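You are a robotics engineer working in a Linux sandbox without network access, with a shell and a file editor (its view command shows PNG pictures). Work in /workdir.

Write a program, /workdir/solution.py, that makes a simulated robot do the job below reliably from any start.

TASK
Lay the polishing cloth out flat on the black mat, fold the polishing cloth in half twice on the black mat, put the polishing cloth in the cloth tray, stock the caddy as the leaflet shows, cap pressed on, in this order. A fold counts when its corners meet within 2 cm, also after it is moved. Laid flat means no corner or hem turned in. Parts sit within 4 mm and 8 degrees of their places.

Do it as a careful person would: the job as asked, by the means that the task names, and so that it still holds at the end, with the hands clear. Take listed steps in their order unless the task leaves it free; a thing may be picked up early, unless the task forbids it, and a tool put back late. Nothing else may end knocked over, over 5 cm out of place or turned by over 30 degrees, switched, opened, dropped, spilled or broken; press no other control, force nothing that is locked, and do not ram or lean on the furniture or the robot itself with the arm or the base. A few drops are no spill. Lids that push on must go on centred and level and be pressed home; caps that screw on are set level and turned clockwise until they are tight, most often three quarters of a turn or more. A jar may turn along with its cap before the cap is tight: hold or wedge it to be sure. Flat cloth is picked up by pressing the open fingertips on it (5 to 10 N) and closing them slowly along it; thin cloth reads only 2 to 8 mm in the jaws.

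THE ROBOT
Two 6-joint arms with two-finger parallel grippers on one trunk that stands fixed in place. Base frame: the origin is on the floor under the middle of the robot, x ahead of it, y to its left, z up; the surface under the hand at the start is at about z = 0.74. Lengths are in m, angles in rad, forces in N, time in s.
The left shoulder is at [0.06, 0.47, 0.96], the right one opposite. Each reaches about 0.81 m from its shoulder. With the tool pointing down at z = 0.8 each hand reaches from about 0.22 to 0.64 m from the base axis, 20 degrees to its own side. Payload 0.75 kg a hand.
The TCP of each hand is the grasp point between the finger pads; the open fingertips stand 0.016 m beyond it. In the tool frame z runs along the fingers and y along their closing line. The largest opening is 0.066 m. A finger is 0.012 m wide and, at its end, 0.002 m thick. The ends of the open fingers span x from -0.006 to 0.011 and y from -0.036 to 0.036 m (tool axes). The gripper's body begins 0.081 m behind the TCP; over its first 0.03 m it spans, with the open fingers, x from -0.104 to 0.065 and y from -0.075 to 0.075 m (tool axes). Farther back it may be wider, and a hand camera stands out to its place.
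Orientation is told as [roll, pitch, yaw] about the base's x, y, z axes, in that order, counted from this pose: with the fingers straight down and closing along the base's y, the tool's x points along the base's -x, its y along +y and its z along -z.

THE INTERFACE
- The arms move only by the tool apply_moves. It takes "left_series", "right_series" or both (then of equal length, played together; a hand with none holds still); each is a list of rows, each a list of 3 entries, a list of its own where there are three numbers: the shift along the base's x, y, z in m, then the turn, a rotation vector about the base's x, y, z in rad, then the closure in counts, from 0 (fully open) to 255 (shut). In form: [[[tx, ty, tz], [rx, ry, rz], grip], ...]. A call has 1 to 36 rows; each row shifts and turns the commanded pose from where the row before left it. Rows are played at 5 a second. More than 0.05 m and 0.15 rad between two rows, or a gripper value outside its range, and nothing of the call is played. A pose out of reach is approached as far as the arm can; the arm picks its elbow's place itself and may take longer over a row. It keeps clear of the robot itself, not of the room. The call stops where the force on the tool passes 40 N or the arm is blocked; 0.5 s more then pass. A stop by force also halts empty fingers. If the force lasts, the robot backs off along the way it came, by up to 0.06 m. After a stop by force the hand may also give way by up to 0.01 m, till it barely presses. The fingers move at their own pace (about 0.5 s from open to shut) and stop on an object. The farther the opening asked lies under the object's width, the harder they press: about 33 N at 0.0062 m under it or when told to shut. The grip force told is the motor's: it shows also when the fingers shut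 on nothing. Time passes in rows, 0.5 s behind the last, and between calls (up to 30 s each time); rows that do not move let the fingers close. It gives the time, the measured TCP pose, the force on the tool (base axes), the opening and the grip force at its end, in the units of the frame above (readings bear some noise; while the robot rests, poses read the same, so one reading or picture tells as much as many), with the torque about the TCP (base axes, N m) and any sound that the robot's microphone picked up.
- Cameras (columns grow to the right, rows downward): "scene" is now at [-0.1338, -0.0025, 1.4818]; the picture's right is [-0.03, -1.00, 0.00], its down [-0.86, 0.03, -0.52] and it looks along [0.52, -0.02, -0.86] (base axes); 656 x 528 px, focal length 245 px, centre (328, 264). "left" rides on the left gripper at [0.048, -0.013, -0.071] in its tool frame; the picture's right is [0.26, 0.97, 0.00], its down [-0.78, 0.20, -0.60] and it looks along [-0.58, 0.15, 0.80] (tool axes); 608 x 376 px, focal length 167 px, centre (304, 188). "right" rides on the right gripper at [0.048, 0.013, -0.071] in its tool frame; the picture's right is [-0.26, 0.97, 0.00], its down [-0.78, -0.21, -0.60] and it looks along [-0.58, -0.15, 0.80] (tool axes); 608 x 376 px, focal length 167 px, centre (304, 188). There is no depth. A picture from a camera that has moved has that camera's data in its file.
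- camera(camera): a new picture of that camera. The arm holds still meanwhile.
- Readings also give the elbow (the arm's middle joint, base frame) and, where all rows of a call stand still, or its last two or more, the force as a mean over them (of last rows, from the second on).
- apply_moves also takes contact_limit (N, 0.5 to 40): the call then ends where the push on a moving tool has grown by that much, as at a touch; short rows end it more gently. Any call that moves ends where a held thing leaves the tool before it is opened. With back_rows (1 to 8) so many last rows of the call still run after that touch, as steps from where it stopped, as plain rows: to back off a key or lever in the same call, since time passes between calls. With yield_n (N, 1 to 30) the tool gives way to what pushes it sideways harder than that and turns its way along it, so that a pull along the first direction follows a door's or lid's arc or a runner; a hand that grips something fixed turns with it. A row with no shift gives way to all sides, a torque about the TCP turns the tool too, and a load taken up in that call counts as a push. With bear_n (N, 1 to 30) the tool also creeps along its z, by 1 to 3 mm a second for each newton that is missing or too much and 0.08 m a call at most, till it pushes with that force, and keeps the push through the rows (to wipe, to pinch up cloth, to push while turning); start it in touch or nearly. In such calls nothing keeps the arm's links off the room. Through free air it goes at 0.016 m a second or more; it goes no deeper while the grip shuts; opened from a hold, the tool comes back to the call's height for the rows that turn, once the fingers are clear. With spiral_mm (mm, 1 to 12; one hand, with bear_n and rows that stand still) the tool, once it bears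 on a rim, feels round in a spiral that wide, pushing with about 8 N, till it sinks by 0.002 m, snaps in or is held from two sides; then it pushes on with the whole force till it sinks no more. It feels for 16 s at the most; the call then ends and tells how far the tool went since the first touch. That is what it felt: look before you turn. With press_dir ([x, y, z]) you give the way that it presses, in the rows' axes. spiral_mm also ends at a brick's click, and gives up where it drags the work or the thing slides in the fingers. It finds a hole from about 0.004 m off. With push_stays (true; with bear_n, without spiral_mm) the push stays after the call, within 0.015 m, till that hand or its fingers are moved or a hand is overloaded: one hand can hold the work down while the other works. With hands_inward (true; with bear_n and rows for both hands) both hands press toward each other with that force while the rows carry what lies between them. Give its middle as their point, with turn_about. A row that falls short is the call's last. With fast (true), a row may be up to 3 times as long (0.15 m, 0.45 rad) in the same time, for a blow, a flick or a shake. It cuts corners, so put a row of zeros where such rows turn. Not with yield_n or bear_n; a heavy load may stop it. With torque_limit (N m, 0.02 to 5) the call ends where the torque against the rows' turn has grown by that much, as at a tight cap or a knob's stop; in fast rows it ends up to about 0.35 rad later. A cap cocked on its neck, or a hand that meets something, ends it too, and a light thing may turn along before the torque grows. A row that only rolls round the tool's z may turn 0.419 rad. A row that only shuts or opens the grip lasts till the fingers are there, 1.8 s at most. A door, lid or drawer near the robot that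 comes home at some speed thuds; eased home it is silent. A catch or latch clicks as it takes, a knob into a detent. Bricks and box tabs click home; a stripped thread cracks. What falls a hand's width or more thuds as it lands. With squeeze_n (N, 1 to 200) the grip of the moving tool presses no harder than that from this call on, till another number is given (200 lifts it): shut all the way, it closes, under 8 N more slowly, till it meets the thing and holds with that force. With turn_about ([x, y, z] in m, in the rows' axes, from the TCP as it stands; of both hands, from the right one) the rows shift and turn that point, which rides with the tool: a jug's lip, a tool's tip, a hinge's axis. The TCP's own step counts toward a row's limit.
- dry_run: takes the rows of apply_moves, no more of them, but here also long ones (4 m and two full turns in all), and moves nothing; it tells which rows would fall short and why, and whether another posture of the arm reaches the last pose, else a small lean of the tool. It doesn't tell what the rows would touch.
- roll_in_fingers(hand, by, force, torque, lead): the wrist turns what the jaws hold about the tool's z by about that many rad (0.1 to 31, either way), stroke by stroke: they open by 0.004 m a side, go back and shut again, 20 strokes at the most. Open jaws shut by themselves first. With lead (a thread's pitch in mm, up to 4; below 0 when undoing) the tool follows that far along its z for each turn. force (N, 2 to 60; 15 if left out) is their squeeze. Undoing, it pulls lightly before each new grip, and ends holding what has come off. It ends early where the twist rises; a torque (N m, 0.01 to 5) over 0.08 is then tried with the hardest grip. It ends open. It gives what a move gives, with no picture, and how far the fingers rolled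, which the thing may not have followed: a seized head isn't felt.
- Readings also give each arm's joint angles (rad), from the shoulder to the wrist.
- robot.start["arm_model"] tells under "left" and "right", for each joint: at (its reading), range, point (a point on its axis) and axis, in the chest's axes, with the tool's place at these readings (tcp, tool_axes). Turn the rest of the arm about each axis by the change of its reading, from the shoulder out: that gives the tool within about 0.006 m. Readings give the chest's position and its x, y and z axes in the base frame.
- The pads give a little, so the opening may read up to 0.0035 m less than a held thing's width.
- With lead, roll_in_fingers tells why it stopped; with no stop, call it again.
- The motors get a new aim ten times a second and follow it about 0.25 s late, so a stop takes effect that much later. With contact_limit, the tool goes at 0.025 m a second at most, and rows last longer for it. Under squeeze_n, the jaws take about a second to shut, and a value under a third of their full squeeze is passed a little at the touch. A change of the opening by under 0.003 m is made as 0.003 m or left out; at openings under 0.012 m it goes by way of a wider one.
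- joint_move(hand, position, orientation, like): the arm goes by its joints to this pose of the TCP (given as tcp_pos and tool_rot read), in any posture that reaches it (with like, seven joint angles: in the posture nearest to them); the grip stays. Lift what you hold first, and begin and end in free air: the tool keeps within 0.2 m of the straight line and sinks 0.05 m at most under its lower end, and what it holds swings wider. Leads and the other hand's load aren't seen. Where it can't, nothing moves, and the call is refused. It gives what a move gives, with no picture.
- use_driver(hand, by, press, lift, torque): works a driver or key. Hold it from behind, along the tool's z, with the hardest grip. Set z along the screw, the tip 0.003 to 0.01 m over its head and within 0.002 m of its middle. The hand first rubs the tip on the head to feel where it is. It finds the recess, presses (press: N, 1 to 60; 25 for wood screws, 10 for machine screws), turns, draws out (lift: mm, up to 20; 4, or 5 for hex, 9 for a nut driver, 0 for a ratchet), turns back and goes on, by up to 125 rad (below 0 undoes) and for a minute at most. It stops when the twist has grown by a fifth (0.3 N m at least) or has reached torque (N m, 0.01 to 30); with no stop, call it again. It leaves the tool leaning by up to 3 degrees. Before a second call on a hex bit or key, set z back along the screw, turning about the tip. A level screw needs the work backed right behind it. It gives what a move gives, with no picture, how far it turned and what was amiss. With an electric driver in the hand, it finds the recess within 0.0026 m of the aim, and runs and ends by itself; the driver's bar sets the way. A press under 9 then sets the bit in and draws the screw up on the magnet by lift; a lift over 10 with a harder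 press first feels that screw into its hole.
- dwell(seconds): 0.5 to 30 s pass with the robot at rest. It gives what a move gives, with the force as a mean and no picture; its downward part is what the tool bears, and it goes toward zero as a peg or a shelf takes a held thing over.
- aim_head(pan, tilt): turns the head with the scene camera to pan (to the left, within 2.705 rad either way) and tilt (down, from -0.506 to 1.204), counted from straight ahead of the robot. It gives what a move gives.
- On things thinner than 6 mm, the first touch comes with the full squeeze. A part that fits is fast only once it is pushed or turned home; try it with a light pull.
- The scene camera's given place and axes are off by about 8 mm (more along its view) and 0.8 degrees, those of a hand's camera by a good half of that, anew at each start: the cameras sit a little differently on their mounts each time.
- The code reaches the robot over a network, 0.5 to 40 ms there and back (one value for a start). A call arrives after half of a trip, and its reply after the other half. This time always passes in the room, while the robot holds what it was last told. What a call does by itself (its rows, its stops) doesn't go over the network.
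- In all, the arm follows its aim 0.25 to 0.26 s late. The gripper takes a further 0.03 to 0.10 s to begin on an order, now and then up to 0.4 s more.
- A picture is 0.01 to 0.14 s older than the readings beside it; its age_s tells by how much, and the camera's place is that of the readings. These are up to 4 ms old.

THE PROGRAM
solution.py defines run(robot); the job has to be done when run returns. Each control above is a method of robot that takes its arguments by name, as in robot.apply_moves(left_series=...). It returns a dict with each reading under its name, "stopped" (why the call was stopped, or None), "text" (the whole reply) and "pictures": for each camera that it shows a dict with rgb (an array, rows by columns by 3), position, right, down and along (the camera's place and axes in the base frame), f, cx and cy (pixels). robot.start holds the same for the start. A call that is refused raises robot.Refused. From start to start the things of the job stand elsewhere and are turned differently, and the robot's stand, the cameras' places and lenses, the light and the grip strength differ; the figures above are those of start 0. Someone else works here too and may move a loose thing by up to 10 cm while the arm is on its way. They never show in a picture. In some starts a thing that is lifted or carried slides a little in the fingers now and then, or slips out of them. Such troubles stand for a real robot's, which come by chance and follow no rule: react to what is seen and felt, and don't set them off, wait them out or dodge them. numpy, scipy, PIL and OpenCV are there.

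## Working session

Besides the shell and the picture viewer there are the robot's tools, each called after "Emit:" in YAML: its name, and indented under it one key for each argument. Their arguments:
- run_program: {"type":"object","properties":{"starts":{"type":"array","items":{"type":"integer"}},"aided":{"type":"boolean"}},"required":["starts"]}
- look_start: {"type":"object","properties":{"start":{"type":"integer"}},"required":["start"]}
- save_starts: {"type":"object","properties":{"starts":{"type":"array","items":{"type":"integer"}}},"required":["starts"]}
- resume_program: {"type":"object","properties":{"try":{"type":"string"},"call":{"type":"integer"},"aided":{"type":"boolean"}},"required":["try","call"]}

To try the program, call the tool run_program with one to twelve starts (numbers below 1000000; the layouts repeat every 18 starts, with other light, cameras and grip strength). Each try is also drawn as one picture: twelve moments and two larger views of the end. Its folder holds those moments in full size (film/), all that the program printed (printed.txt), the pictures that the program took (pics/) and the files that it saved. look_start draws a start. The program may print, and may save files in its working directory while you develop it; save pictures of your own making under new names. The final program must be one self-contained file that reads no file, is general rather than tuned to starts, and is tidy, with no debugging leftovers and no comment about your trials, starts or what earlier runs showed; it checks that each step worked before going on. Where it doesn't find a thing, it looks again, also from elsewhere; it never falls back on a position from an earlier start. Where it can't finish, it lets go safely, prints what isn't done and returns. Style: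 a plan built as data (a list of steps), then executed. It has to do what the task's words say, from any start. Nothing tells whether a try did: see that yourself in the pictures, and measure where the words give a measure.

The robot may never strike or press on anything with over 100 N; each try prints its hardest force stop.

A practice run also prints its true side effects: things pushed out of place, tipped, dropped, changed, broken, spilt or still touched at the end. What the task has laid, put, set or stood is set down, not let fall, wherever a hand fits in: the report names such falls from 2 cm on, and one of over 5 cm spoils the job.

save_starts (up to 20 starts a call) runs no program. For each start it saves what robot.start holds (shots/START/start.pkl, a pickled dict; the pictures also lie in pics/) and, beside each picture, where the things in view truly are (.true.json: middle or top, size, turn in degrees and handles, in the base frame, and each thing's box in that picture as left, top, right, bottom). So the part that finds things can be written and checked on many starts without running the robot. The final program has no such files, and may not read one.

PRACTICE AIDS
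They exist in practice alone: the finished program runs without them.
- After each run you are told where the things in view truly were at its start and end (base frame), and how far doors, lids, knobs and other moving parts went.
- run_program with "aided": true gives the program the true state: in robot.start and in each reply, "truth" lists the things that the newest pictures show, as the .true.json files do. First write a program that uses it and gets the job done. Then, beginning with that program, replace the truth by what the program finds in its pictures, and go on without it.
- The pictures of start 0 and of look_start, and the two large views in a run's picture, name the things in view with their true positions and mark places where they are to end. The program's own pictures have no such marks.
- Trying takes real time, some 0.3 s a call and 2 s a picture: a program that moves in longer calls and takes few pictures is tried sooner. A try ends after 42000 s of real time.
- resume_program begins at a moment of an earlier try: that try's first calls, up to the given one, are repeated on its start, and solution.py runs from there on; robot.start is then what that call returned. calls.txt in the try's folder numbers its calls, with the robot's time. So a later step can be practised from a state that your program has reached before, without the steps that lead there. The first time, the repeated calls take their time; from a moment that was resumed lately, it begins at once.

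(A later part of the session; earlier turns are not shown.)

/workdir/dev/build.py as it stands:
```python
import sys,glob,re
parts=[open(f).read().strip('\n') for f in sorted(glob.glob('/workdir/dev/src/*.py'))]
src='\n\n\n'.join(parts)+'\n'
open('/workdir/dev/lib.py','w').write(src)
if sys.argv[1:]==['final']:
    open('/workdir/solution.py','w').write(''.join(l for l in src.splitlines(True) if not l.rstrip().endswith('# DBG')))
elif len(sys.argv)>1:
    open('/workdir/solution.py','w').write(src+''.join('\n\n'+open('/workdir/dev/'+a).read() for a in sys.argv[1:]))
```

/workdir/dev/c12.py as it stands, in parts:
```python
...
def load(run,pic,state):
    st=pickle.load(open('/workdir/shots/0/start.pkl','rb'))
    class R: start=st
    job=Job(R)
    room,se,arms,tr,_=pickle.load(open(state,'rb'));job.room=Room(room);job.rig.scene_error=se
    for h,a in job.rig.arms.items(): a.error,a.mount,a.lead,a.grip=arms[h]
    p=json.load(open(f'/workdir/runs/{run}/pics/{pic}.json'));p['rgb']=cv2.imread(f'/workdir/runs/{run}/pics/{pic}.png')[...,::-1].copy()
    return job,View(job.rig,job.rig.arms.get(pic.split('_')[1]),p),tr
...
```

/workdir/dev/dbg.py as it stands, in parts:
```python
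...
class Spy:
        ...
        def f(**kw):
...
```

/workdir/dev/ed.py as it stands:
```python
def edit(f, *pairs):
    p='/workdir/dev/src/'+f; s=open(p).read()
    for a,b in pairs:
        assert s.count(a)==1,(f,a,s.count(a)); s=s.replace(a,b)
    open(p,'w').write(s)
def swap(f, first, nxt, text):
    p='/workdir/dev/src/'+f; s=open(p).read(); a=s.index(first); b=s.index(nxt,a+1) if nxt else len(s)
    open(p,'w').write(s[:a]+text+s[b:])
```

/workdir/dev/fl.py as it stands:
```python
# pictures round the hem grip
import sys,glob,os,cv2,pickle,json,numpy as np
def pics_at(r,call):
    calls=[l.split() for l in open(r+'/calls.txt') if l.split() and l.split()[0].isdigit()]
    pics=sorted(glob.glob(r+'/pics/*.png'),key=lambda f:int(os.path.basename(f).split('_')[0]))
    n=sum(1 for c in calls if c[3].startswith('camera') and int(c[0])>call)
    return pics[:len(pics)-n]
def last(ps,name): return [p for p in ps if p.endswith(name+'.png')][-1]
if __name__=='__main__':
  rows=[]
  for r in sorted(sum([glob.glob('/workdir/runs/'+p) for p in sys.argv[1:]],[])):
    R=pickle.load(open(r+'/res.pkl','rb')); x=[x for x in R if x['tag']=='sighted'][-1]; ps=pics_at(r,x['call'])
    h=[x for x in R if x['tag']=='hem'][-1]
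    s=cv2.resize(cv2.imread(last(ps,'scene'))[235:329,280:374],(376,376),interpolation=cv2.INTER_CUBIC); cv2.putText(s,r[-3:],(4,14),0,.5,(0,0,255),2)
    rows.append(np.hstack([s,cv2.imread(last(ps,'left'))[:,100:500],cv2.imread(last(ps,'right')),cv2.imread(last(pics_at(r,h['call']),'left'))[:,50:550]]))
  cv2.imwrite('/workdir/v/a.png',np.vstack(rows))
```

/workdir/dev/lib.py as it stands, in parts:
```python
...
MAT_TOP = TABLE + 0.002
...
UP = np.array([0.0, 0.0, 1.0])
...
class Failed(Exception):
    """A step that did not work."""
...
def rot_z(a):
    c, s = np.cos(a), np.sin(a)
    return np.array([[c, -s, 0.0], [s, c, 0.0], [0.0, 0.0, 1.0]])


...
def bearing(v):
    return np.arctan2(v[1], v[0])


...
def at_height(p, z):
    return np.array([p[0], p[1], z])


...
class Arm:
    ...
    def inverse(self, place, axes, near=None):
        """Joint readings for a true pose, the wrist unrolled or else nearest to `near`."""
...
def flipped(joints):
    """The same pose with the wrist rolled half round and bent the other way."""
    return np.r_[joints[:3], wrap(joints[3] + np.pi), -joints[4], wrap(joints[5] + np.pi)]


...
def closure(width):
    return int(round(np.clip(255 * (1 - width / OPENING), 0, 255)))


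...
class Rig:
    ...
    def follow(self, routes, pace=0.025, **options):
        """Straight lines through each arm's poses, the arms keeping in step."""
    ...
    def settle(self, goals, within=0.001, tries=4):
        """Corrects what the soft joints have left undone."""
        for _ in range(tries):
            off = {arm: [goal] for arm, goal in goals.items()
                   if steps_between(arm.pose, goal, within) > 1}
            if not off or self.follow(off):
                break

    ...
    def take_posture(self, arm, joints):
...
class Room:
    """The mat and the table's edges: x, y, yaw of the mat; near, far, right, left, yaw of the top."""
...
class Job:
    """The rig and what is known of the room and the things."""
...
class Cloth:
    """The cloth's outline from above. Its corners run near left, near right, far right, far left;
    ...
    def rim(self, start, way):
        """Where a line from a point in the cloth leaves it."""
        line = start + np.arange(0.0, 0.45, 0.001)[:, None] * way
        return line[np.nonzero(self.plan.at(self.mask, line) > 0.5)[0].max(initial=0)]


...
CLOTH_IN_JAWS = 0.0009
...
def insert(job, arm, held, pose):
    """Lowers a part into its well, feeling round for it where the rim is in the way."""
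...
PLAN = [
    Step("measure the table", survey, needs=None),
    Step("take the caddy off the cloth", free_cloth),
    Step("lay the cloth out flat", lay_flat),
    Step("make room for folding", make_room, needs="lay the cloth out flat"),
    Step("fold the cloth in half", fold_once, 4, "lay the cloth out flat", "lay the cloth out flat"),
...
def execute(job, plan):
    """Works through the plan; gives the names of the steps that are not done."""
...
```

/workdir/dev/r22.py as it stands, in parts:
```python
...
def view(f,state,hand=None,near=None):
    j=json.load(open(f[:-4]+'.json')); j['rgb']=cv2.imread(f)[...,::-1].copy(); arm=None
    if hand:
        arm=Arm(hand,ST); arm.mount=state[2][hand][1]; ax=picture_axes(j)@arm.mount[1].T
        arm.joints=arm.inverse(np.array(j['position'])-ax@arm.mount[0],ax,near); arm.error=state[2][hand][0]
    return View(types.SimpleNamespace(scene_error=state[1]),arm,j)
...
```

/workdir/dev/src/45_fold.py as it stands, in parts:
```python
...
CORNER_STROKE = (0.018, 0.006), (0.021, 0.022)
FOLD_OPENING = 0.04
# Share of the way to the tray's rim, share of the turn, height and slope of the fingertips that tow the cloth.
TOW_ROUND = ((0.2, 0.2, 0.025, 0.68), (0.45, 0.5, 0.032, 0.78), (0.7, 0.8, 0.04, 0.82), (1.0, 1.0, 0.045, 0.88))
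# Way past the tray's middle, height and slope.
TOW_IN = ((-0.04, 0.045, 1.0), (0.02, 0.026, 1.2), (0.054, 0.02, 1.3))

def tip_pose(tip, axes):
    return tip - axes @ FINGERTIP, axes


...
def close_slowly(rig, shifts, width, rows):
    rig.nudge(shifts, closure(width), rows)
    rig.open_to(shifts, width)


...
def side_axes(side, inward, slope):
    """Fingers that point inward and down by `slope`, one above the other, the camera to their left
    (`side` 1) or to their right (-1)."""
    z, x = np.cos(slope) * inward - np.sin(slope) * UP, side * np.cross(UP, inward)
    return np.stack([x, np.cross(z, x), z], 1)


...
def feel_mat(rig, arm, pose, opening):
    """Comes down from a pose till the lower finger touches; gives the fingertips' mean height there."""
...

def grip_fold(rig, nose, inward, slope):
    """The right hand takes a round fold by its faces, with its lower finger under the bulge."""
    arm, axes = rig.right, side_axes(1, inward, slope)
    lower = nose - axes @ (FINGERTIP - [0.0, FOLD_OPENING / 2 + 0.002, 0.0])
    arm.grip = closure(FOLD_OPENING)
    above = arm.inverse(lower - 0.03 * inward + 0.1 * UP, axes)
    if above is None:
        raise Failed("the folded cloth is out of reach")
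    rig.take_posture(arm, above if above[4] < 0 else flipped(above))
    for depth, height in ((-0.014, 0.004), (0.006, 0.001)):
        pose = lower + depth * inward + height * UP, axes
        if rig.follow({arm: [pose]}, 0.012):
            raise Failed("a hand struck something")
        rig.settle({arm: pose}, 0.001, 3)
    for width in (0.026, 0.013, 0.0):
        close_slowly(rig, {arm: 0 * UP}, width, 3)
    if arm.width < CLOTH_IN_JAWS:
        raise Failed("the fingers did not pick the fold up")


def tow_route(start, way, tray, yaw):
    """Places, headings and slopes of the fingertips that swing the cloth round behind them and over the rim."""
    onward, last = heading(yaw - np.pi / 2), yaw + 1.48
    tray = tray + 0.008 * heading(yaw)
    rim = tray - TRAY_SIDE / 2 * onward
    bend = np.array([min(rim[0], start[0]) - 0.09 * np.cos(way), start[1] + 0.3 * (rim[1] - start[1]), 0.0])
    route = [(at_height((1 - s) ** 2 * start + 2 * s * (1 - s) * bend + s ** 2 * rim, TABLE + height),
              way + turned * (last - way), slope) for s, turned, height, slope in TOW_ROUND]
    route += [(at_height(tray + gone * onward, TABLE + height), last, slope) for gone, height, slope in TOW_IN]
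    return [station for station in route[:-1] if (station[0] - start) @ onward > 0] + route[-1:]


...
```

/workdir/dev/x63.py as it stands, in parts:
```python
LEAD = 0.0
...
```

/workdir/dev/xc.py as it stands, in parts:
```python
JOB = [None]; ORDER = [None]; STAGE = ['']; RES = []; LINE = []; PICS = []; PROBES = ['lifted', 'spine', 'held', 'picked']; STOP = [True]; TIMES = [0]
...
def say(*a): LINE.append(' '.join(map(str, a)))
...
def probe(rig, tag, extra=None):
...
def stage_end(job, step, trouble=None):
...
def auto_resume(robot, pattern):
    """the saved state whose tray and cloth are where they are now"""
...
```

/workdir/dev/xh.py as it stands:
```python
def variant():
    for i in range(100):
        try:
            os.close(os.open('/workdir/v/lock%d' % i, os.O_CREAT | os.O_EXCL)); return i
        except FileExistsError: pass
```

View /workdir/v/a.png

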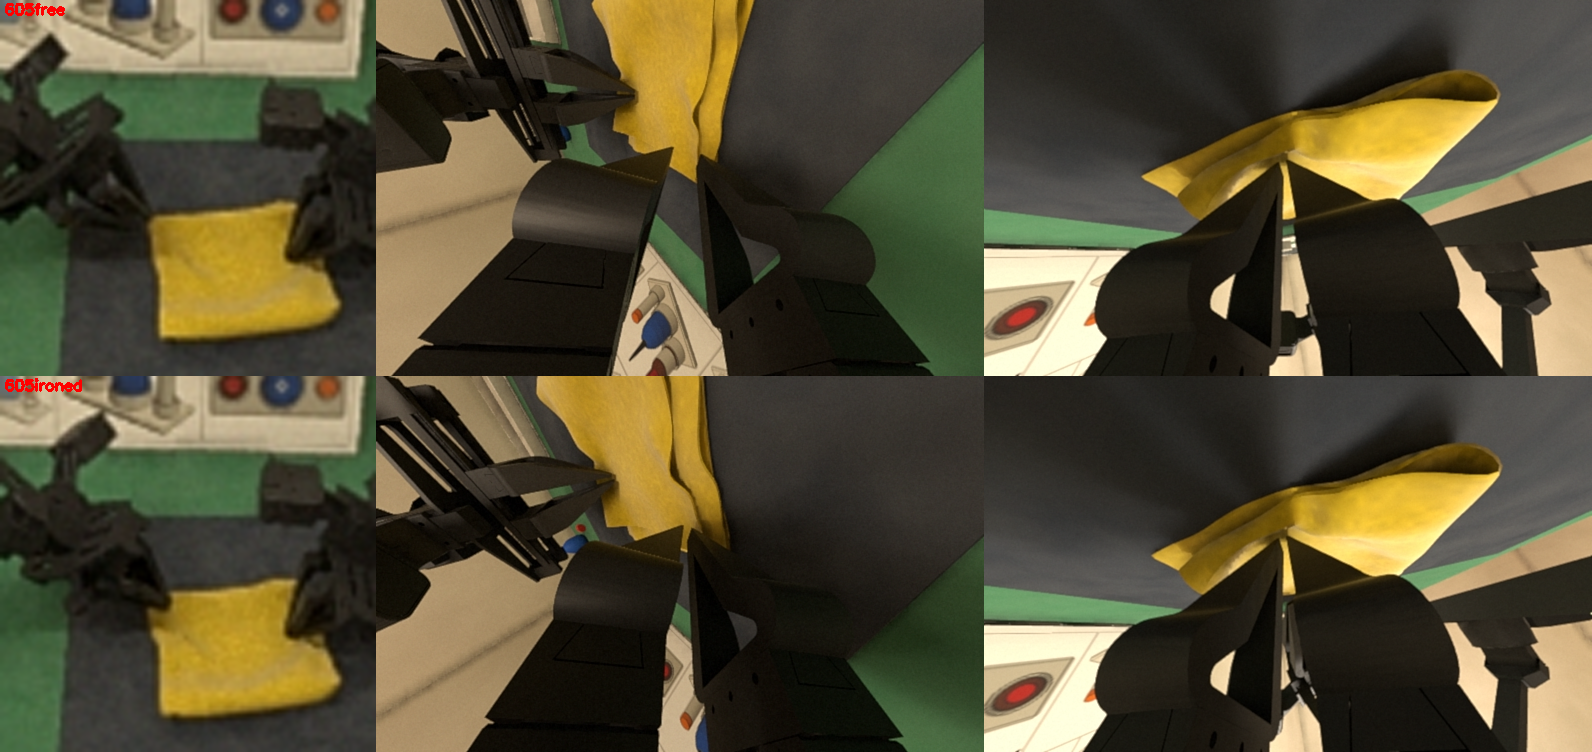

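```bash
cd /workdir; tail -32 runs/162_start605/poses.txt | sed 's/L \[.*\] R/R/' | cut -c1-140; python3 - <<'EOF'
import cv2,glob,numpy as np
fs=sorted(glob.glob('/workdir/runs/162_start605/film/*.png')); print([f.split('/')[-1] for f in fs])
im=cv2.imread('/workdir/runs/162_start605/film.png'); print(im.shape)
EOF
```

```text
254 apply_moves ['left_series'] R [499, -91, 760] [-1. -0.  8.]
258 apply_moves ['left_series'] R [499, -91, 760] [-2.  0.  7.]
259 apply_moves ['right_series'] R [500, -91, 761] [-1. -0. -2.]
260 apply_moves ['left_series', 'right_series'] R [508, -89, 900] [-1.  0. -2.]
261 apply_moves ['right_series'] R [201, -441, 1046] [1. 1. 1.]
262 joint_move ['hand', 'position', 'orientation', 'like'] R [199, -442, 1045] [1. 0. 1.]
267 joint_move ['hand', 'position', 'orientation', 'like'] R [393, -65, 866] [-1. -2.  1.]
268 apply_moves ['right_series'] R [397, -45, 769] [-2. -2.  1.]
269 apply_moves ['right_series'] R [400, -44, 768] [-1. -2.  1.]
270 apply_moves ['right_series'] R [401, -44, 770] [-1. -1.  1.]
271 apply_moves ['right_series'] R [401, -44, 770] [-0. -1.  1.]
272 apply_moves ['right_series'] R [412, -37, 768] [-6. -4.  6.]
273 apply_moves ['right_series'] R [416, -35, 767] [-6. -2.  5.]
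274 apply_moves ['right_series'] R [419, -38, 767] [-2.  2.  4.]
275 apply_moves ['right_series'] R [420, -38, 767] [-3.  6.  4.]
276 apply_moves ['right_series'] R [433, -55, 765] [ 1.  0. -1.]
277 apply_moves ['right_series'] R [433, -55, 765] [1. 0. 0.]
278 apply_moves ['right_series'] R [433, -55, 765] [1. 1. 0.]
279 apply_moves ['right_series'] R [433, -55, 765] [0. 1. 0.]
280 apply_moves ['right_series'] R [433, -54, 765] [0. 1. 0.]
281 apply_moves ['right_series'] R [433, -54, 765] [1. 1. 0.]
283 apply_moves ['right_series'] R [379, -101, 766] [ 1.  2. -2.]
284 apply_moves ['right_series'] R [348, -168, 779] [ 1.  1. -3.]
285 apply_moves ['right_series'] R [350, -250, 786] [-0.  0. -2.]
286 apply_moves ['right_series'] R [386, -357, 790] [-2. -1.  0.]
287 apply_moves ['right_series'] R [390, -424, 790] [-0.  1. -1.]
288 apply_moves ['right_series'] R [396, -484, 777] [-3.  4.  4.]
289 apply_moves ['right_series'] R [397, -488, 777] [-9. 22. 25.]
290 apply_moves ['right_series'] R [397, -501, 772] [-2. 14.  8.]
291 apply_moves ['right_series'] R [395, -556, 876] [ 0.  1. -2.]
292 apply_moves ['right_series'] R [398, -537, 908] [ 3. -1.  0.]
293 joint_move ['hand', 'position', 'orientation', 'like'] R [194, -446, 1022] [-0.  0. -1.]
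['00_205s.png', '01_206s.png', '02_230s.png', '03_267s.png', '04_284s.png', '05_302s.png', '06_325s.png', '07_338s.png', '08_344s.png', '09_358s.png', '10_359s.png', '11_397s.png']
(1000, 1280, 3)
```

View /workdir/runs/162_start605/film.png

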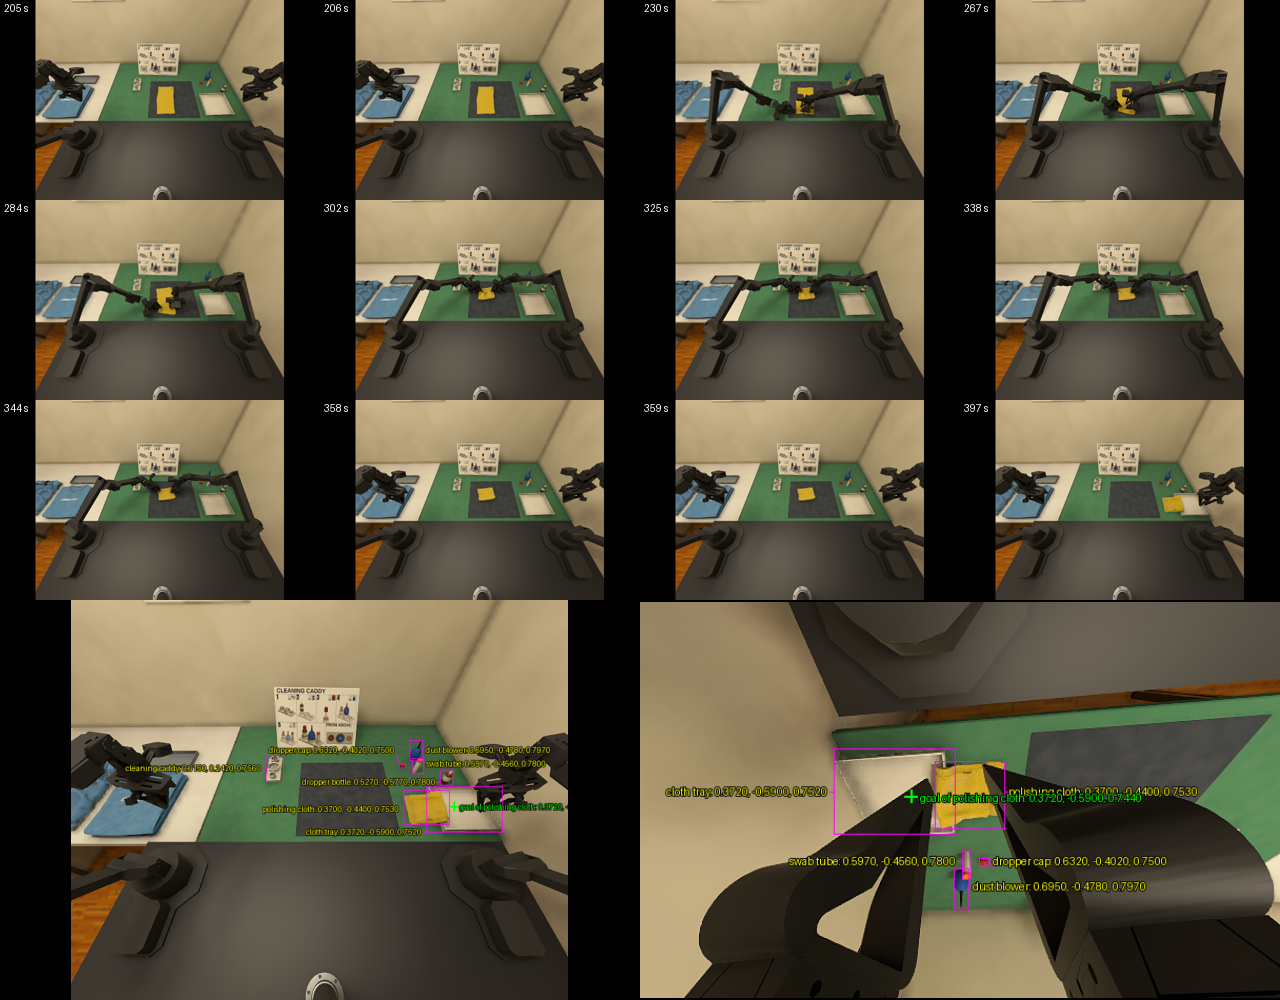

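```bash
cd /workdir; cat > dev/r24.py <<'EOF'
# tray grips: forces on the way in, jump while closing, width, shift; and the head's pictures
import sys,glob,pickle,re,numpy as np
sys.path.insert(0,'/workdir/dev')
from r22 import *
ims=[]
for d in sorted(sum([glob.glob('runs/'+p) for p in sys.argv[1:]],[])):
    R=pickle.load(open(d+'/res.pkl','rb'))
    g=lambda tag,st=None:[r for r in R if r['tag']==tag and (st is None or r['stage']==st)]
    if not g('picked'): continue
    p,e=g('picked')[0],g('end','f2')[-1]
    L=[l for l in open(d+'/poses.txt') if e['call']<int(l.split()[0])<=p['call']]
    P=np.array([[float(x) for x in re.findall(r'-?\d+',l.split(' R ')[1])] for l in L])
    st=pickle.load(open(glob.glob(d+'/state*.pkl')[0],'rb')); room=Room(st[0])
    cl=Cloth(view(last(pics_at(d,e['call']),'scene'),st),room,MAT_TOP+.008); inward=cl.ahead; across=cl.leftward
    ends=[cl.rim(cl.centre+a*across,-inward) for a in (-.035,.035)]; way=bearing(np.cross(ends[1]-ends[0],UP)); nose=cl.rim(cl.centre,-inward)
    print(d[-3:],'w%4.1f'%(p['w'][1]*1e3),'n',len(P),'F',P[-7,3:],'jump',P[-1,:3]-P[-7,:3],'yaw %.2f way %.2f'%(cl.yaw,way),'tip-nose',((p['R']-at_height(nose,MAT_TOP))@rot_z(way)*1e3).round(),'low',((p['c']-e['c'])[[1,2]].mean(0)[:2]*1e3).round(),'len %.0f'%((e['c'][[1,2]].mean(0)-nose)@inward*1e3))
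EOF
python3 dev/r24.py '157*' '158*' '16[12]*' | sort -k2.2 -n -t w
```

```text
608 w10.0 n 12 F [-2. -4.  3.] jump [ 1.  0. -1.] yaw 0.19 way 0.21 tip-nose [20. -0. 19.] low [0. 0.] len 147
576 w10.8 n 14 F [3. 2. 0.] jump [-5.  2. -1.] yaw 0.03 way 0.10 tip-nose [14.  2. 18.] low [-0. -0.] len 140
547 w10.9 n 15 F [-1.  2.  0.] jump [ 0. -2.  0.] yaw 0.20 way 0.21 tip-nose [20. -2. 19.] low [-1.  1.] len 139
550 w 3.0 n 15 F [-12.   1.  11.] jump [ 29. -32.  -7.] yaw 0.10 way 0.07 tip-nose [ 40. -27.  13.] low [-5.  4.] len 144
607 w 3.0 n 13 F [-5.  1.  6.] jump [ 13. -16.  -6.] yaw 0.02 way 0.05 tip-nose [ 29. -14.  15.] low [-1. -0.] len 135
606 w 3.1 n 13 F [-4.  2.  4.] jump [ 12. -14.  -4.] yaw 0.22 way 0.19 tip-nose [ 27. -15.  16.] low [-3.  1.] len 143
548 w 3.2 n 13 F [-4.  2.  7.] jump [ 12. -15.  -5.] yaw 0.26 way 0.22 tip-nose [ 27. -14.  15.] low [-2.  0.] len 150
605 w 3.2 n 15 F [-3.  6.  4.] jump [ 13. -16.  -2.] yaw 0.15 way 0.15 tip-nose [ 30. -16.  18.] low [-1.  1.] len 150
598 w 3.3 n 15 F [-1.  1.  2.] jump [ 2. -4. -3.] yaw 0.00 way 0.11 tip-nose [17. -3. 17.] low [0. 0.] len 145
602 w 3.4 n 13 F [ 3.  4. -0.] jump [-3. -1. -3.] yaw 0.12 way 0.12 tip-nose [17. -3. 16.] low [0. 0.] len 140
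578 w 3.5 n 13 F [-2.  4.  4.] jump [  8. -11.  -4.] yaw 0.20 way 0.28 tip-nose [ 23. -12.  16.] low [-2.  1.] len 148
596 w 3.5 n 13 F [1. 2. 1.] jump [ 1. -3.  0.] yaw 0.19 way 0.13 tip-nose [19. -3. 19.] low [-1. -0.] len 150
604 w 3.6 n 13 F [0. 4. 5.] jump [  6. -14.  -8.] yaw 0.06 way 0.17 tip-nose [ 22. -12.  13.] low [-1.  0.] len 145
594 w 4.4 n 13 F [0. 3. 3.] jump [ 1. -7. -5.] yaw 0.17 way 0.13 tip-nose [18. -6. 15.] low [-1. -0.] len 148
599 w 7.3 n 14 F [-0.  4.  1.] jump [ 10. -13.  -3.] yaw 0.09 way 0.12 tip-nose [ 27. -15.  17.] low [-3.  1.] len 143
601 w 7.6 n 15 F [3. 4. 0.] jump [-5.  2. -2.] yaw 0.01 way 0.12 tip-nose [15.  3. 17.] low [-1. -0.] len 138
575 w 7.8 n 13 F [0. 4. 0.] jump [  7. -10.  -1.] yaw 0.10 way 0.10 tip-nose [ 23. -10.  18.] low [-1.  1.] len 140
597 w 8.0 n 13 F [-1.  2.  3.] jump [ 3. -9. -5.] yaw 0.06 way 0.12 tip-nose [22. -9. 14.] low [-1.  1.] len 146
557 w 8.1 n 14 F [-2.  4.  6.] jump [ 14. -20.  -8.] yaw 0.13 way 0.13 tip-nose [ 28. -19.  13.] low [-2.  2.] len 142
605 w 8.1 n 15 F [-2. -1.  4.] jump [ 4. -6. -6.] yaw 0.11 way 0.14 tip-nose [22. -6. 14.] low [-0.  1.] len 149
546 w 8.6 n 13 F [2. 4. 1.] jump [ 2. -7. -4.] yaw 0.09 way 0.11 tip-nose [20. -6. 16.] low [-1. -0.] len 148
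558 w 8.7 n 13 F [-0.  4.  4.] jump [  7. -13.  -5.] yaw 0.08 way 0.08 tip-nose [ 23. -11.  15.] low [-1.  1.] len 138
603 w 8.7 n 15 F [1. 5. 1.] jump [ 1. -5. -2.] yaw 0.16 way 0.13 tip-nose [20. -4. 17.] low [-2.  1.] len 143
605 w 8.7 n 13 F [-3.  3.  5.] jump [ 11. -16.  -6.] yaw 0.22 way 0.16 tip-nose [ 27. -16.  14.] low [-3.  1.] len 146
600 w 9.5 n 13 F [0. 4. 1.] jump [ 3. -8. -2.] yaw 0.15 way 0.21 tip-nose [21. -9. 18.] low [-2.  0.] len 144
560 w 9.9 n 14 F [-1.  3.  2.] jump [  7. -11.  -3.] yaw 0.04 way 0.06 tip-nose [24. -8. 17.] low [-0.  2.] len 137
```

```bash
cd /workdir/dev && python3 - <<'EOF'
from ed import *
swap('45_fold.py','def grip_fold','def tow_route','''def grip_fold(rig, nose, inward, slope):
    """The right hand takes a round fold by its faces, with its lower finger under the bulge."""
    arm, axes = rig.right, side_axes(1, inward, slope)
    tip = nose + (FOLD_OPENING / 2 + 0.002) * axes[:, 1]
    arm.grip = closure(FOLD_OPENING)
    above = arm.inverse(*tip_pose(tip - 0.03 * inward + 0.1 * UP, axes))
    if above is None:
        raise Failed("the folded cloth is out of reach")
    rig.take_posture(arm, above if above[4] < 0 else flipped(above))
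    outside = tip_pose(tip - 0.016 * inward + 0.007 * UP, axes)
    tip = at_height(tip, feel_mat(rig, arm, outside, FOLD_OPENING) + 0.001)
    for pose in (tip_pose(tip + depth * inward + rise * UP, axes) for depth, rise in UNDER_FOLD):
        rig.follow({arm: [pose]}, 0.008)
        rig.settle({arm: pose}, 0.001, 1)
    probe(rig, 'under')  # DBG
    for width in (0.026, 0.013, 0.0):
        close_slowly(rig, {arm: 0 * UP}, width, 3)
    if arm.width < CLOTH_IN_JAWS:
        raise Failed("the fingers did not pick the fold up")


''')
edit('45_fold.py',("FOLD_OPENING = 0.04\n","FOLD_OPENING = 0.04\nUNDER_FOLD = (-0.008, 0.0), (0.005, 0.0), (0.014, 0.003)\n"),
("TOW_ROUND = ((0.2, 0.2, 0.025, 0.68), (0.45, 0.5, 0.032, 0.78), (0.7, 0.8, 0.04, 0.82), (1.0, 1.0, 0.045, 0.88))",
 "TOW_ROUND = ((0.2, 0.2, 0.025, 0.68), (0.45, 0.5, 0.034, 0.78), (0.7, 0.8, 0.047, 0.82), (1.0, 1.0, 0.058, 0.88))"),
("TOW_IN = ((-0.04, 0.045, 1.0)","TOW_IN = ((-0.04, 0.052, 1.0)"))
EOF
cat > x64.py <<'EOF'
def main(robot):
    PICS.extend(['under', 'picked']); PROBES.extend(['tow']); STOP[0] = True; STAGE[0] = 'tray'
    try:
        job = auto_resume(robot, '158*'); stage_end(job, PLAN[6])
        for step in PLAN[7:8]:
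            step.action(job); stage_end(job, step)
    finally: print(' | '.join(LINE))
EOF
cd /workdir; python3 dev/build.py dbg.py xh.py xc.py x64.py
```

```text
(no output)
```

Emit:
resume_program:
  try: "158_start604"
  call: 266
  aided: true

```text
start 604: the program ran to its end; ended at 461 s after 54 calls; force stops 0; side effects: none; picture: runs/163_start604/film.png
truly, at the start (base frame, m): polishing cloth middle [0.418, 0.292, 0.743], its own corners [[0.298, 0.476, 0.741], [0.238, 0.181, 0.741], [0.534, 0.117, 0.744], [0.588, 0.389, 0.744]], 100% lying open; black mat top [0.455, -0.05, 0.742], turned -90.0 degrees; cloth tray top [0.408, -0.408, 0.744], turned -95.0 degrees; cleaning caddy middle [0.598, 0.298, 0.756], turned 126.0 degrees; dropper bottle middle [0.617, -0.411, 0.78], turned 164.0 degrees; dust blower middle [0.481, -0.591, 0.797], turned -20.0 degrees; swab tube middle [0.666, -0.576, 0.78], turned 98.0 degrees; dropper cap middle [0.685, -0.323, 0.75], turned 83.0 degrees; cloth tray middle [0.408, -0.408, 0.752], turned -95.0 degrees
truly, at the end (base frame, m): polishing cloth middle [0.418, -0.419, 0.751], its own corners [[0.364, -0.34, 0.75], [0.348, -0.351, 0.745], [0.344, -0.347, 0.748], [0.353, -0.349, 0.749]], 26% lying open; black mat top [0.455, -0.05, 0.742], turned -90.0 degrees; cloth tray top [0.408, -0.408, 0.744], turned -95.0 degrees; cleaning caddy middle [0.598, 0.298, 0.756], turned 126.0 degrees; dropper bottle middle [0.617, -0.411, 0.78], turned 164.0 degrees; dust blower middle [0.481, -0.591, 0.797], turned -20.0 degrees; swab tube middle [0.666, -0.576, 0.78], turned 98.0 degrees; dropper cap middle [0.685, -0.323, 0.75], turned 83.0 degrees; cloth tray middle [0.408, -0.408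, 0.752], turned -95.0 degrees
f2@269 x 7 5 8 y 3 -7 -19 W22 | dz-0.8 | w3.4 | tray@320 x -4 5 16 y 4 2 11 W21
```

```bash
cd /workdir; python3 dev/st.py '163*' under,picked q; python3 dev/r24.py '163*'; python3 dev/r16.py '163*' 2>&1| head -1; tail -28 runs/163_start604/poses.txt | sed 's/L \[.*\] R/R/; s/apply_moves .*series.. //' | cut -c1-140
```

```text
604 w 3.4 n 22 F [-2. -3.  2.] jump [ 2.  0. -1.] yaw -0.01 way -0.01 tip-nose [28.  1. 23.] low [5. 1.] len 133
604   3 -14   3 -12   7   3 |   1   1   2   0   1  -1 |   2   2   6   3  -5   3 |   7 -11  11  -9   3   5 |   3
277 R [407, -43, 767] [1. 0. 1.]
278 R [407, -44, 766] [0. 1. 5.]
279 R [407, -44, 766] [-2. -2.  5.]
280 R [407, -44, 766] [ 0. -2.  2.]
281 R [407, -44, 766] [-0. -2.  4.]
282 R [408, -42, 769] [-1. -0. -1.]
283 R [415, -35, 770] [-1. -3.  1.]
284 R [416, -39, 766] [-0.  1.  1.]
285 R [428, -39, 768] [-1. -2.  2.]
286 R [429, -38, 767] [-2. -2.  1.]
287 R [438, -38, 770] [-2. -3.  2.]
291 R [439, -37, 770] [-0. -0.  1.]
292 R [439, -37, 770] [-1. -1.  1.]
293 R [439, -38, 769] [-2. -2.  2.]
294 R [439, -38, 769] [-0. -2.  0.]
295 R [440, -38, 769] [-0. -1.  1.]
296 R [440, -38, 769] [-1. -0.  0.]
300 R [402, -78, 770] [ 0.  3. -2.]
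302 R [385, -139, 785] [ 2.  3. -2.]
304 R [397, -211, 797] [-1. -1. -3.]
306 R [435, -309, 811] [-2. -1.  1.]
308 R [432, -378, 804] [ 2.  0. -2.]
310 R [428, -434, 781] [-2.  0.  1.]
312 R [424, -466, 775] [-1.  1.  3.]
314 R [423, -468, 774] [-2. -0.  0.]
315 R [416, -499, 881] [ 0.  2. -2.]
316 R [418, -480, 913] [ 3. -1. -1.]
317 joint_move ['hand', 'position', 'orientation', 'like'] R [199, -439, 1024] [ 0.  0. -0.]
```

View /workdir/v/a.png

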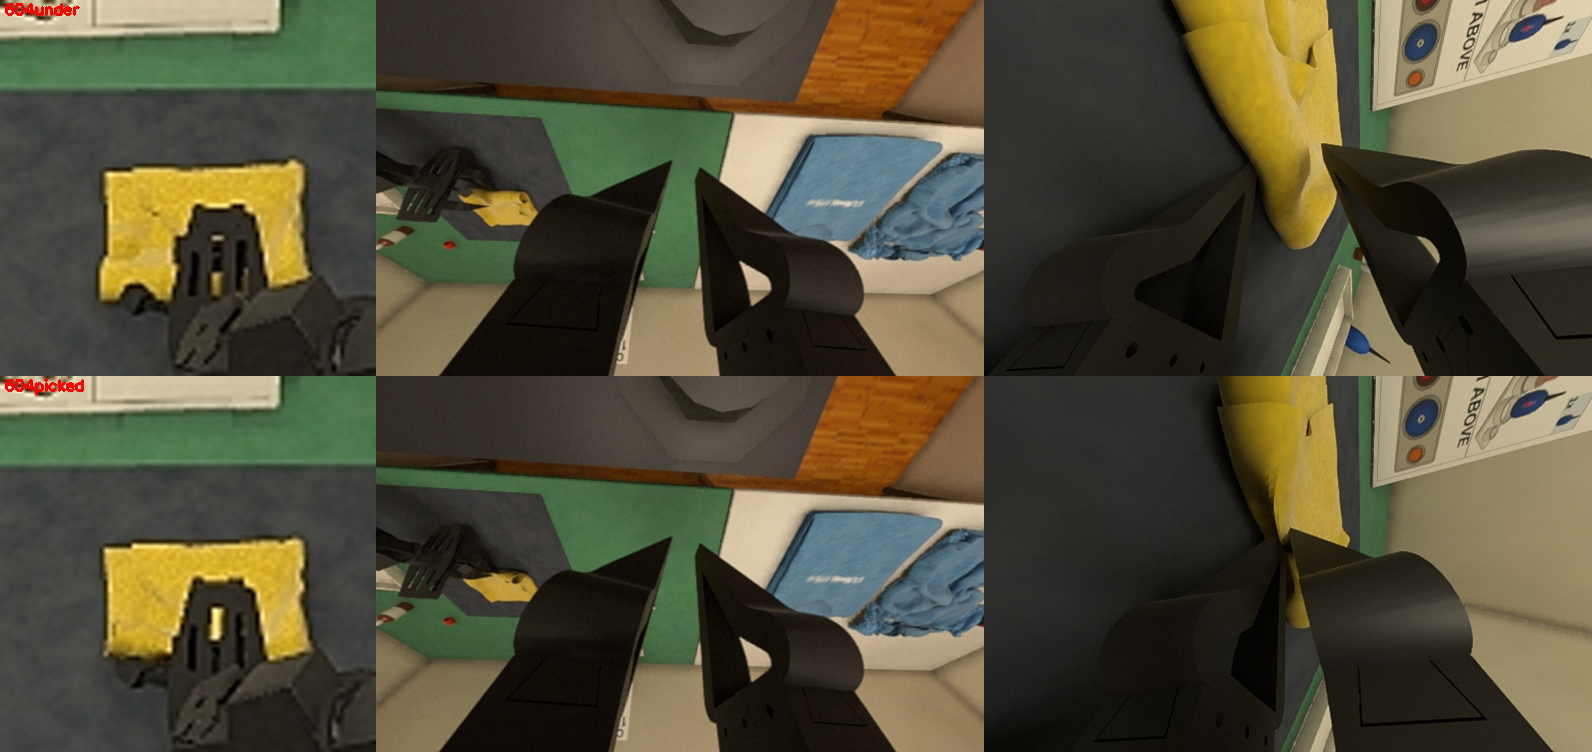

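```bash
cd /workdir; cat > dev/x46.py <<'EOF'
A, B = ((-0.008, 0.0), (0.008, 0.0)), ((-0.008, 0.0), (0.005, 0.0), (0.013, 0.002))
VARS = [dict(LEAD=0.0, UNDER_FOLD=A), dict(LEAD=0.01, UNDER_FOLD=B), dict(LEAD=0.01, UNDER_FOLD=A), dict(LEAD=0.0, UNDER_FOLD=B)]
def main(robot):
    V = variant() % len(VARS); globals().update(VARS[V]); say('V%d' % V); PROBES.extend(['smooth', 'free']); STOP[0] = True
    try:
        job = JOB[0] = Job(Spy(robot)); undone = execute(job, PLAN[:8]); say(undone)
    except SystemError: pass
    finally: print(' | '.join(LINE))
EOF
rm -f v/lock*; python3 dev/build.py dbg.py xh.py xc.py x46.py
```

```text
(no output)
```

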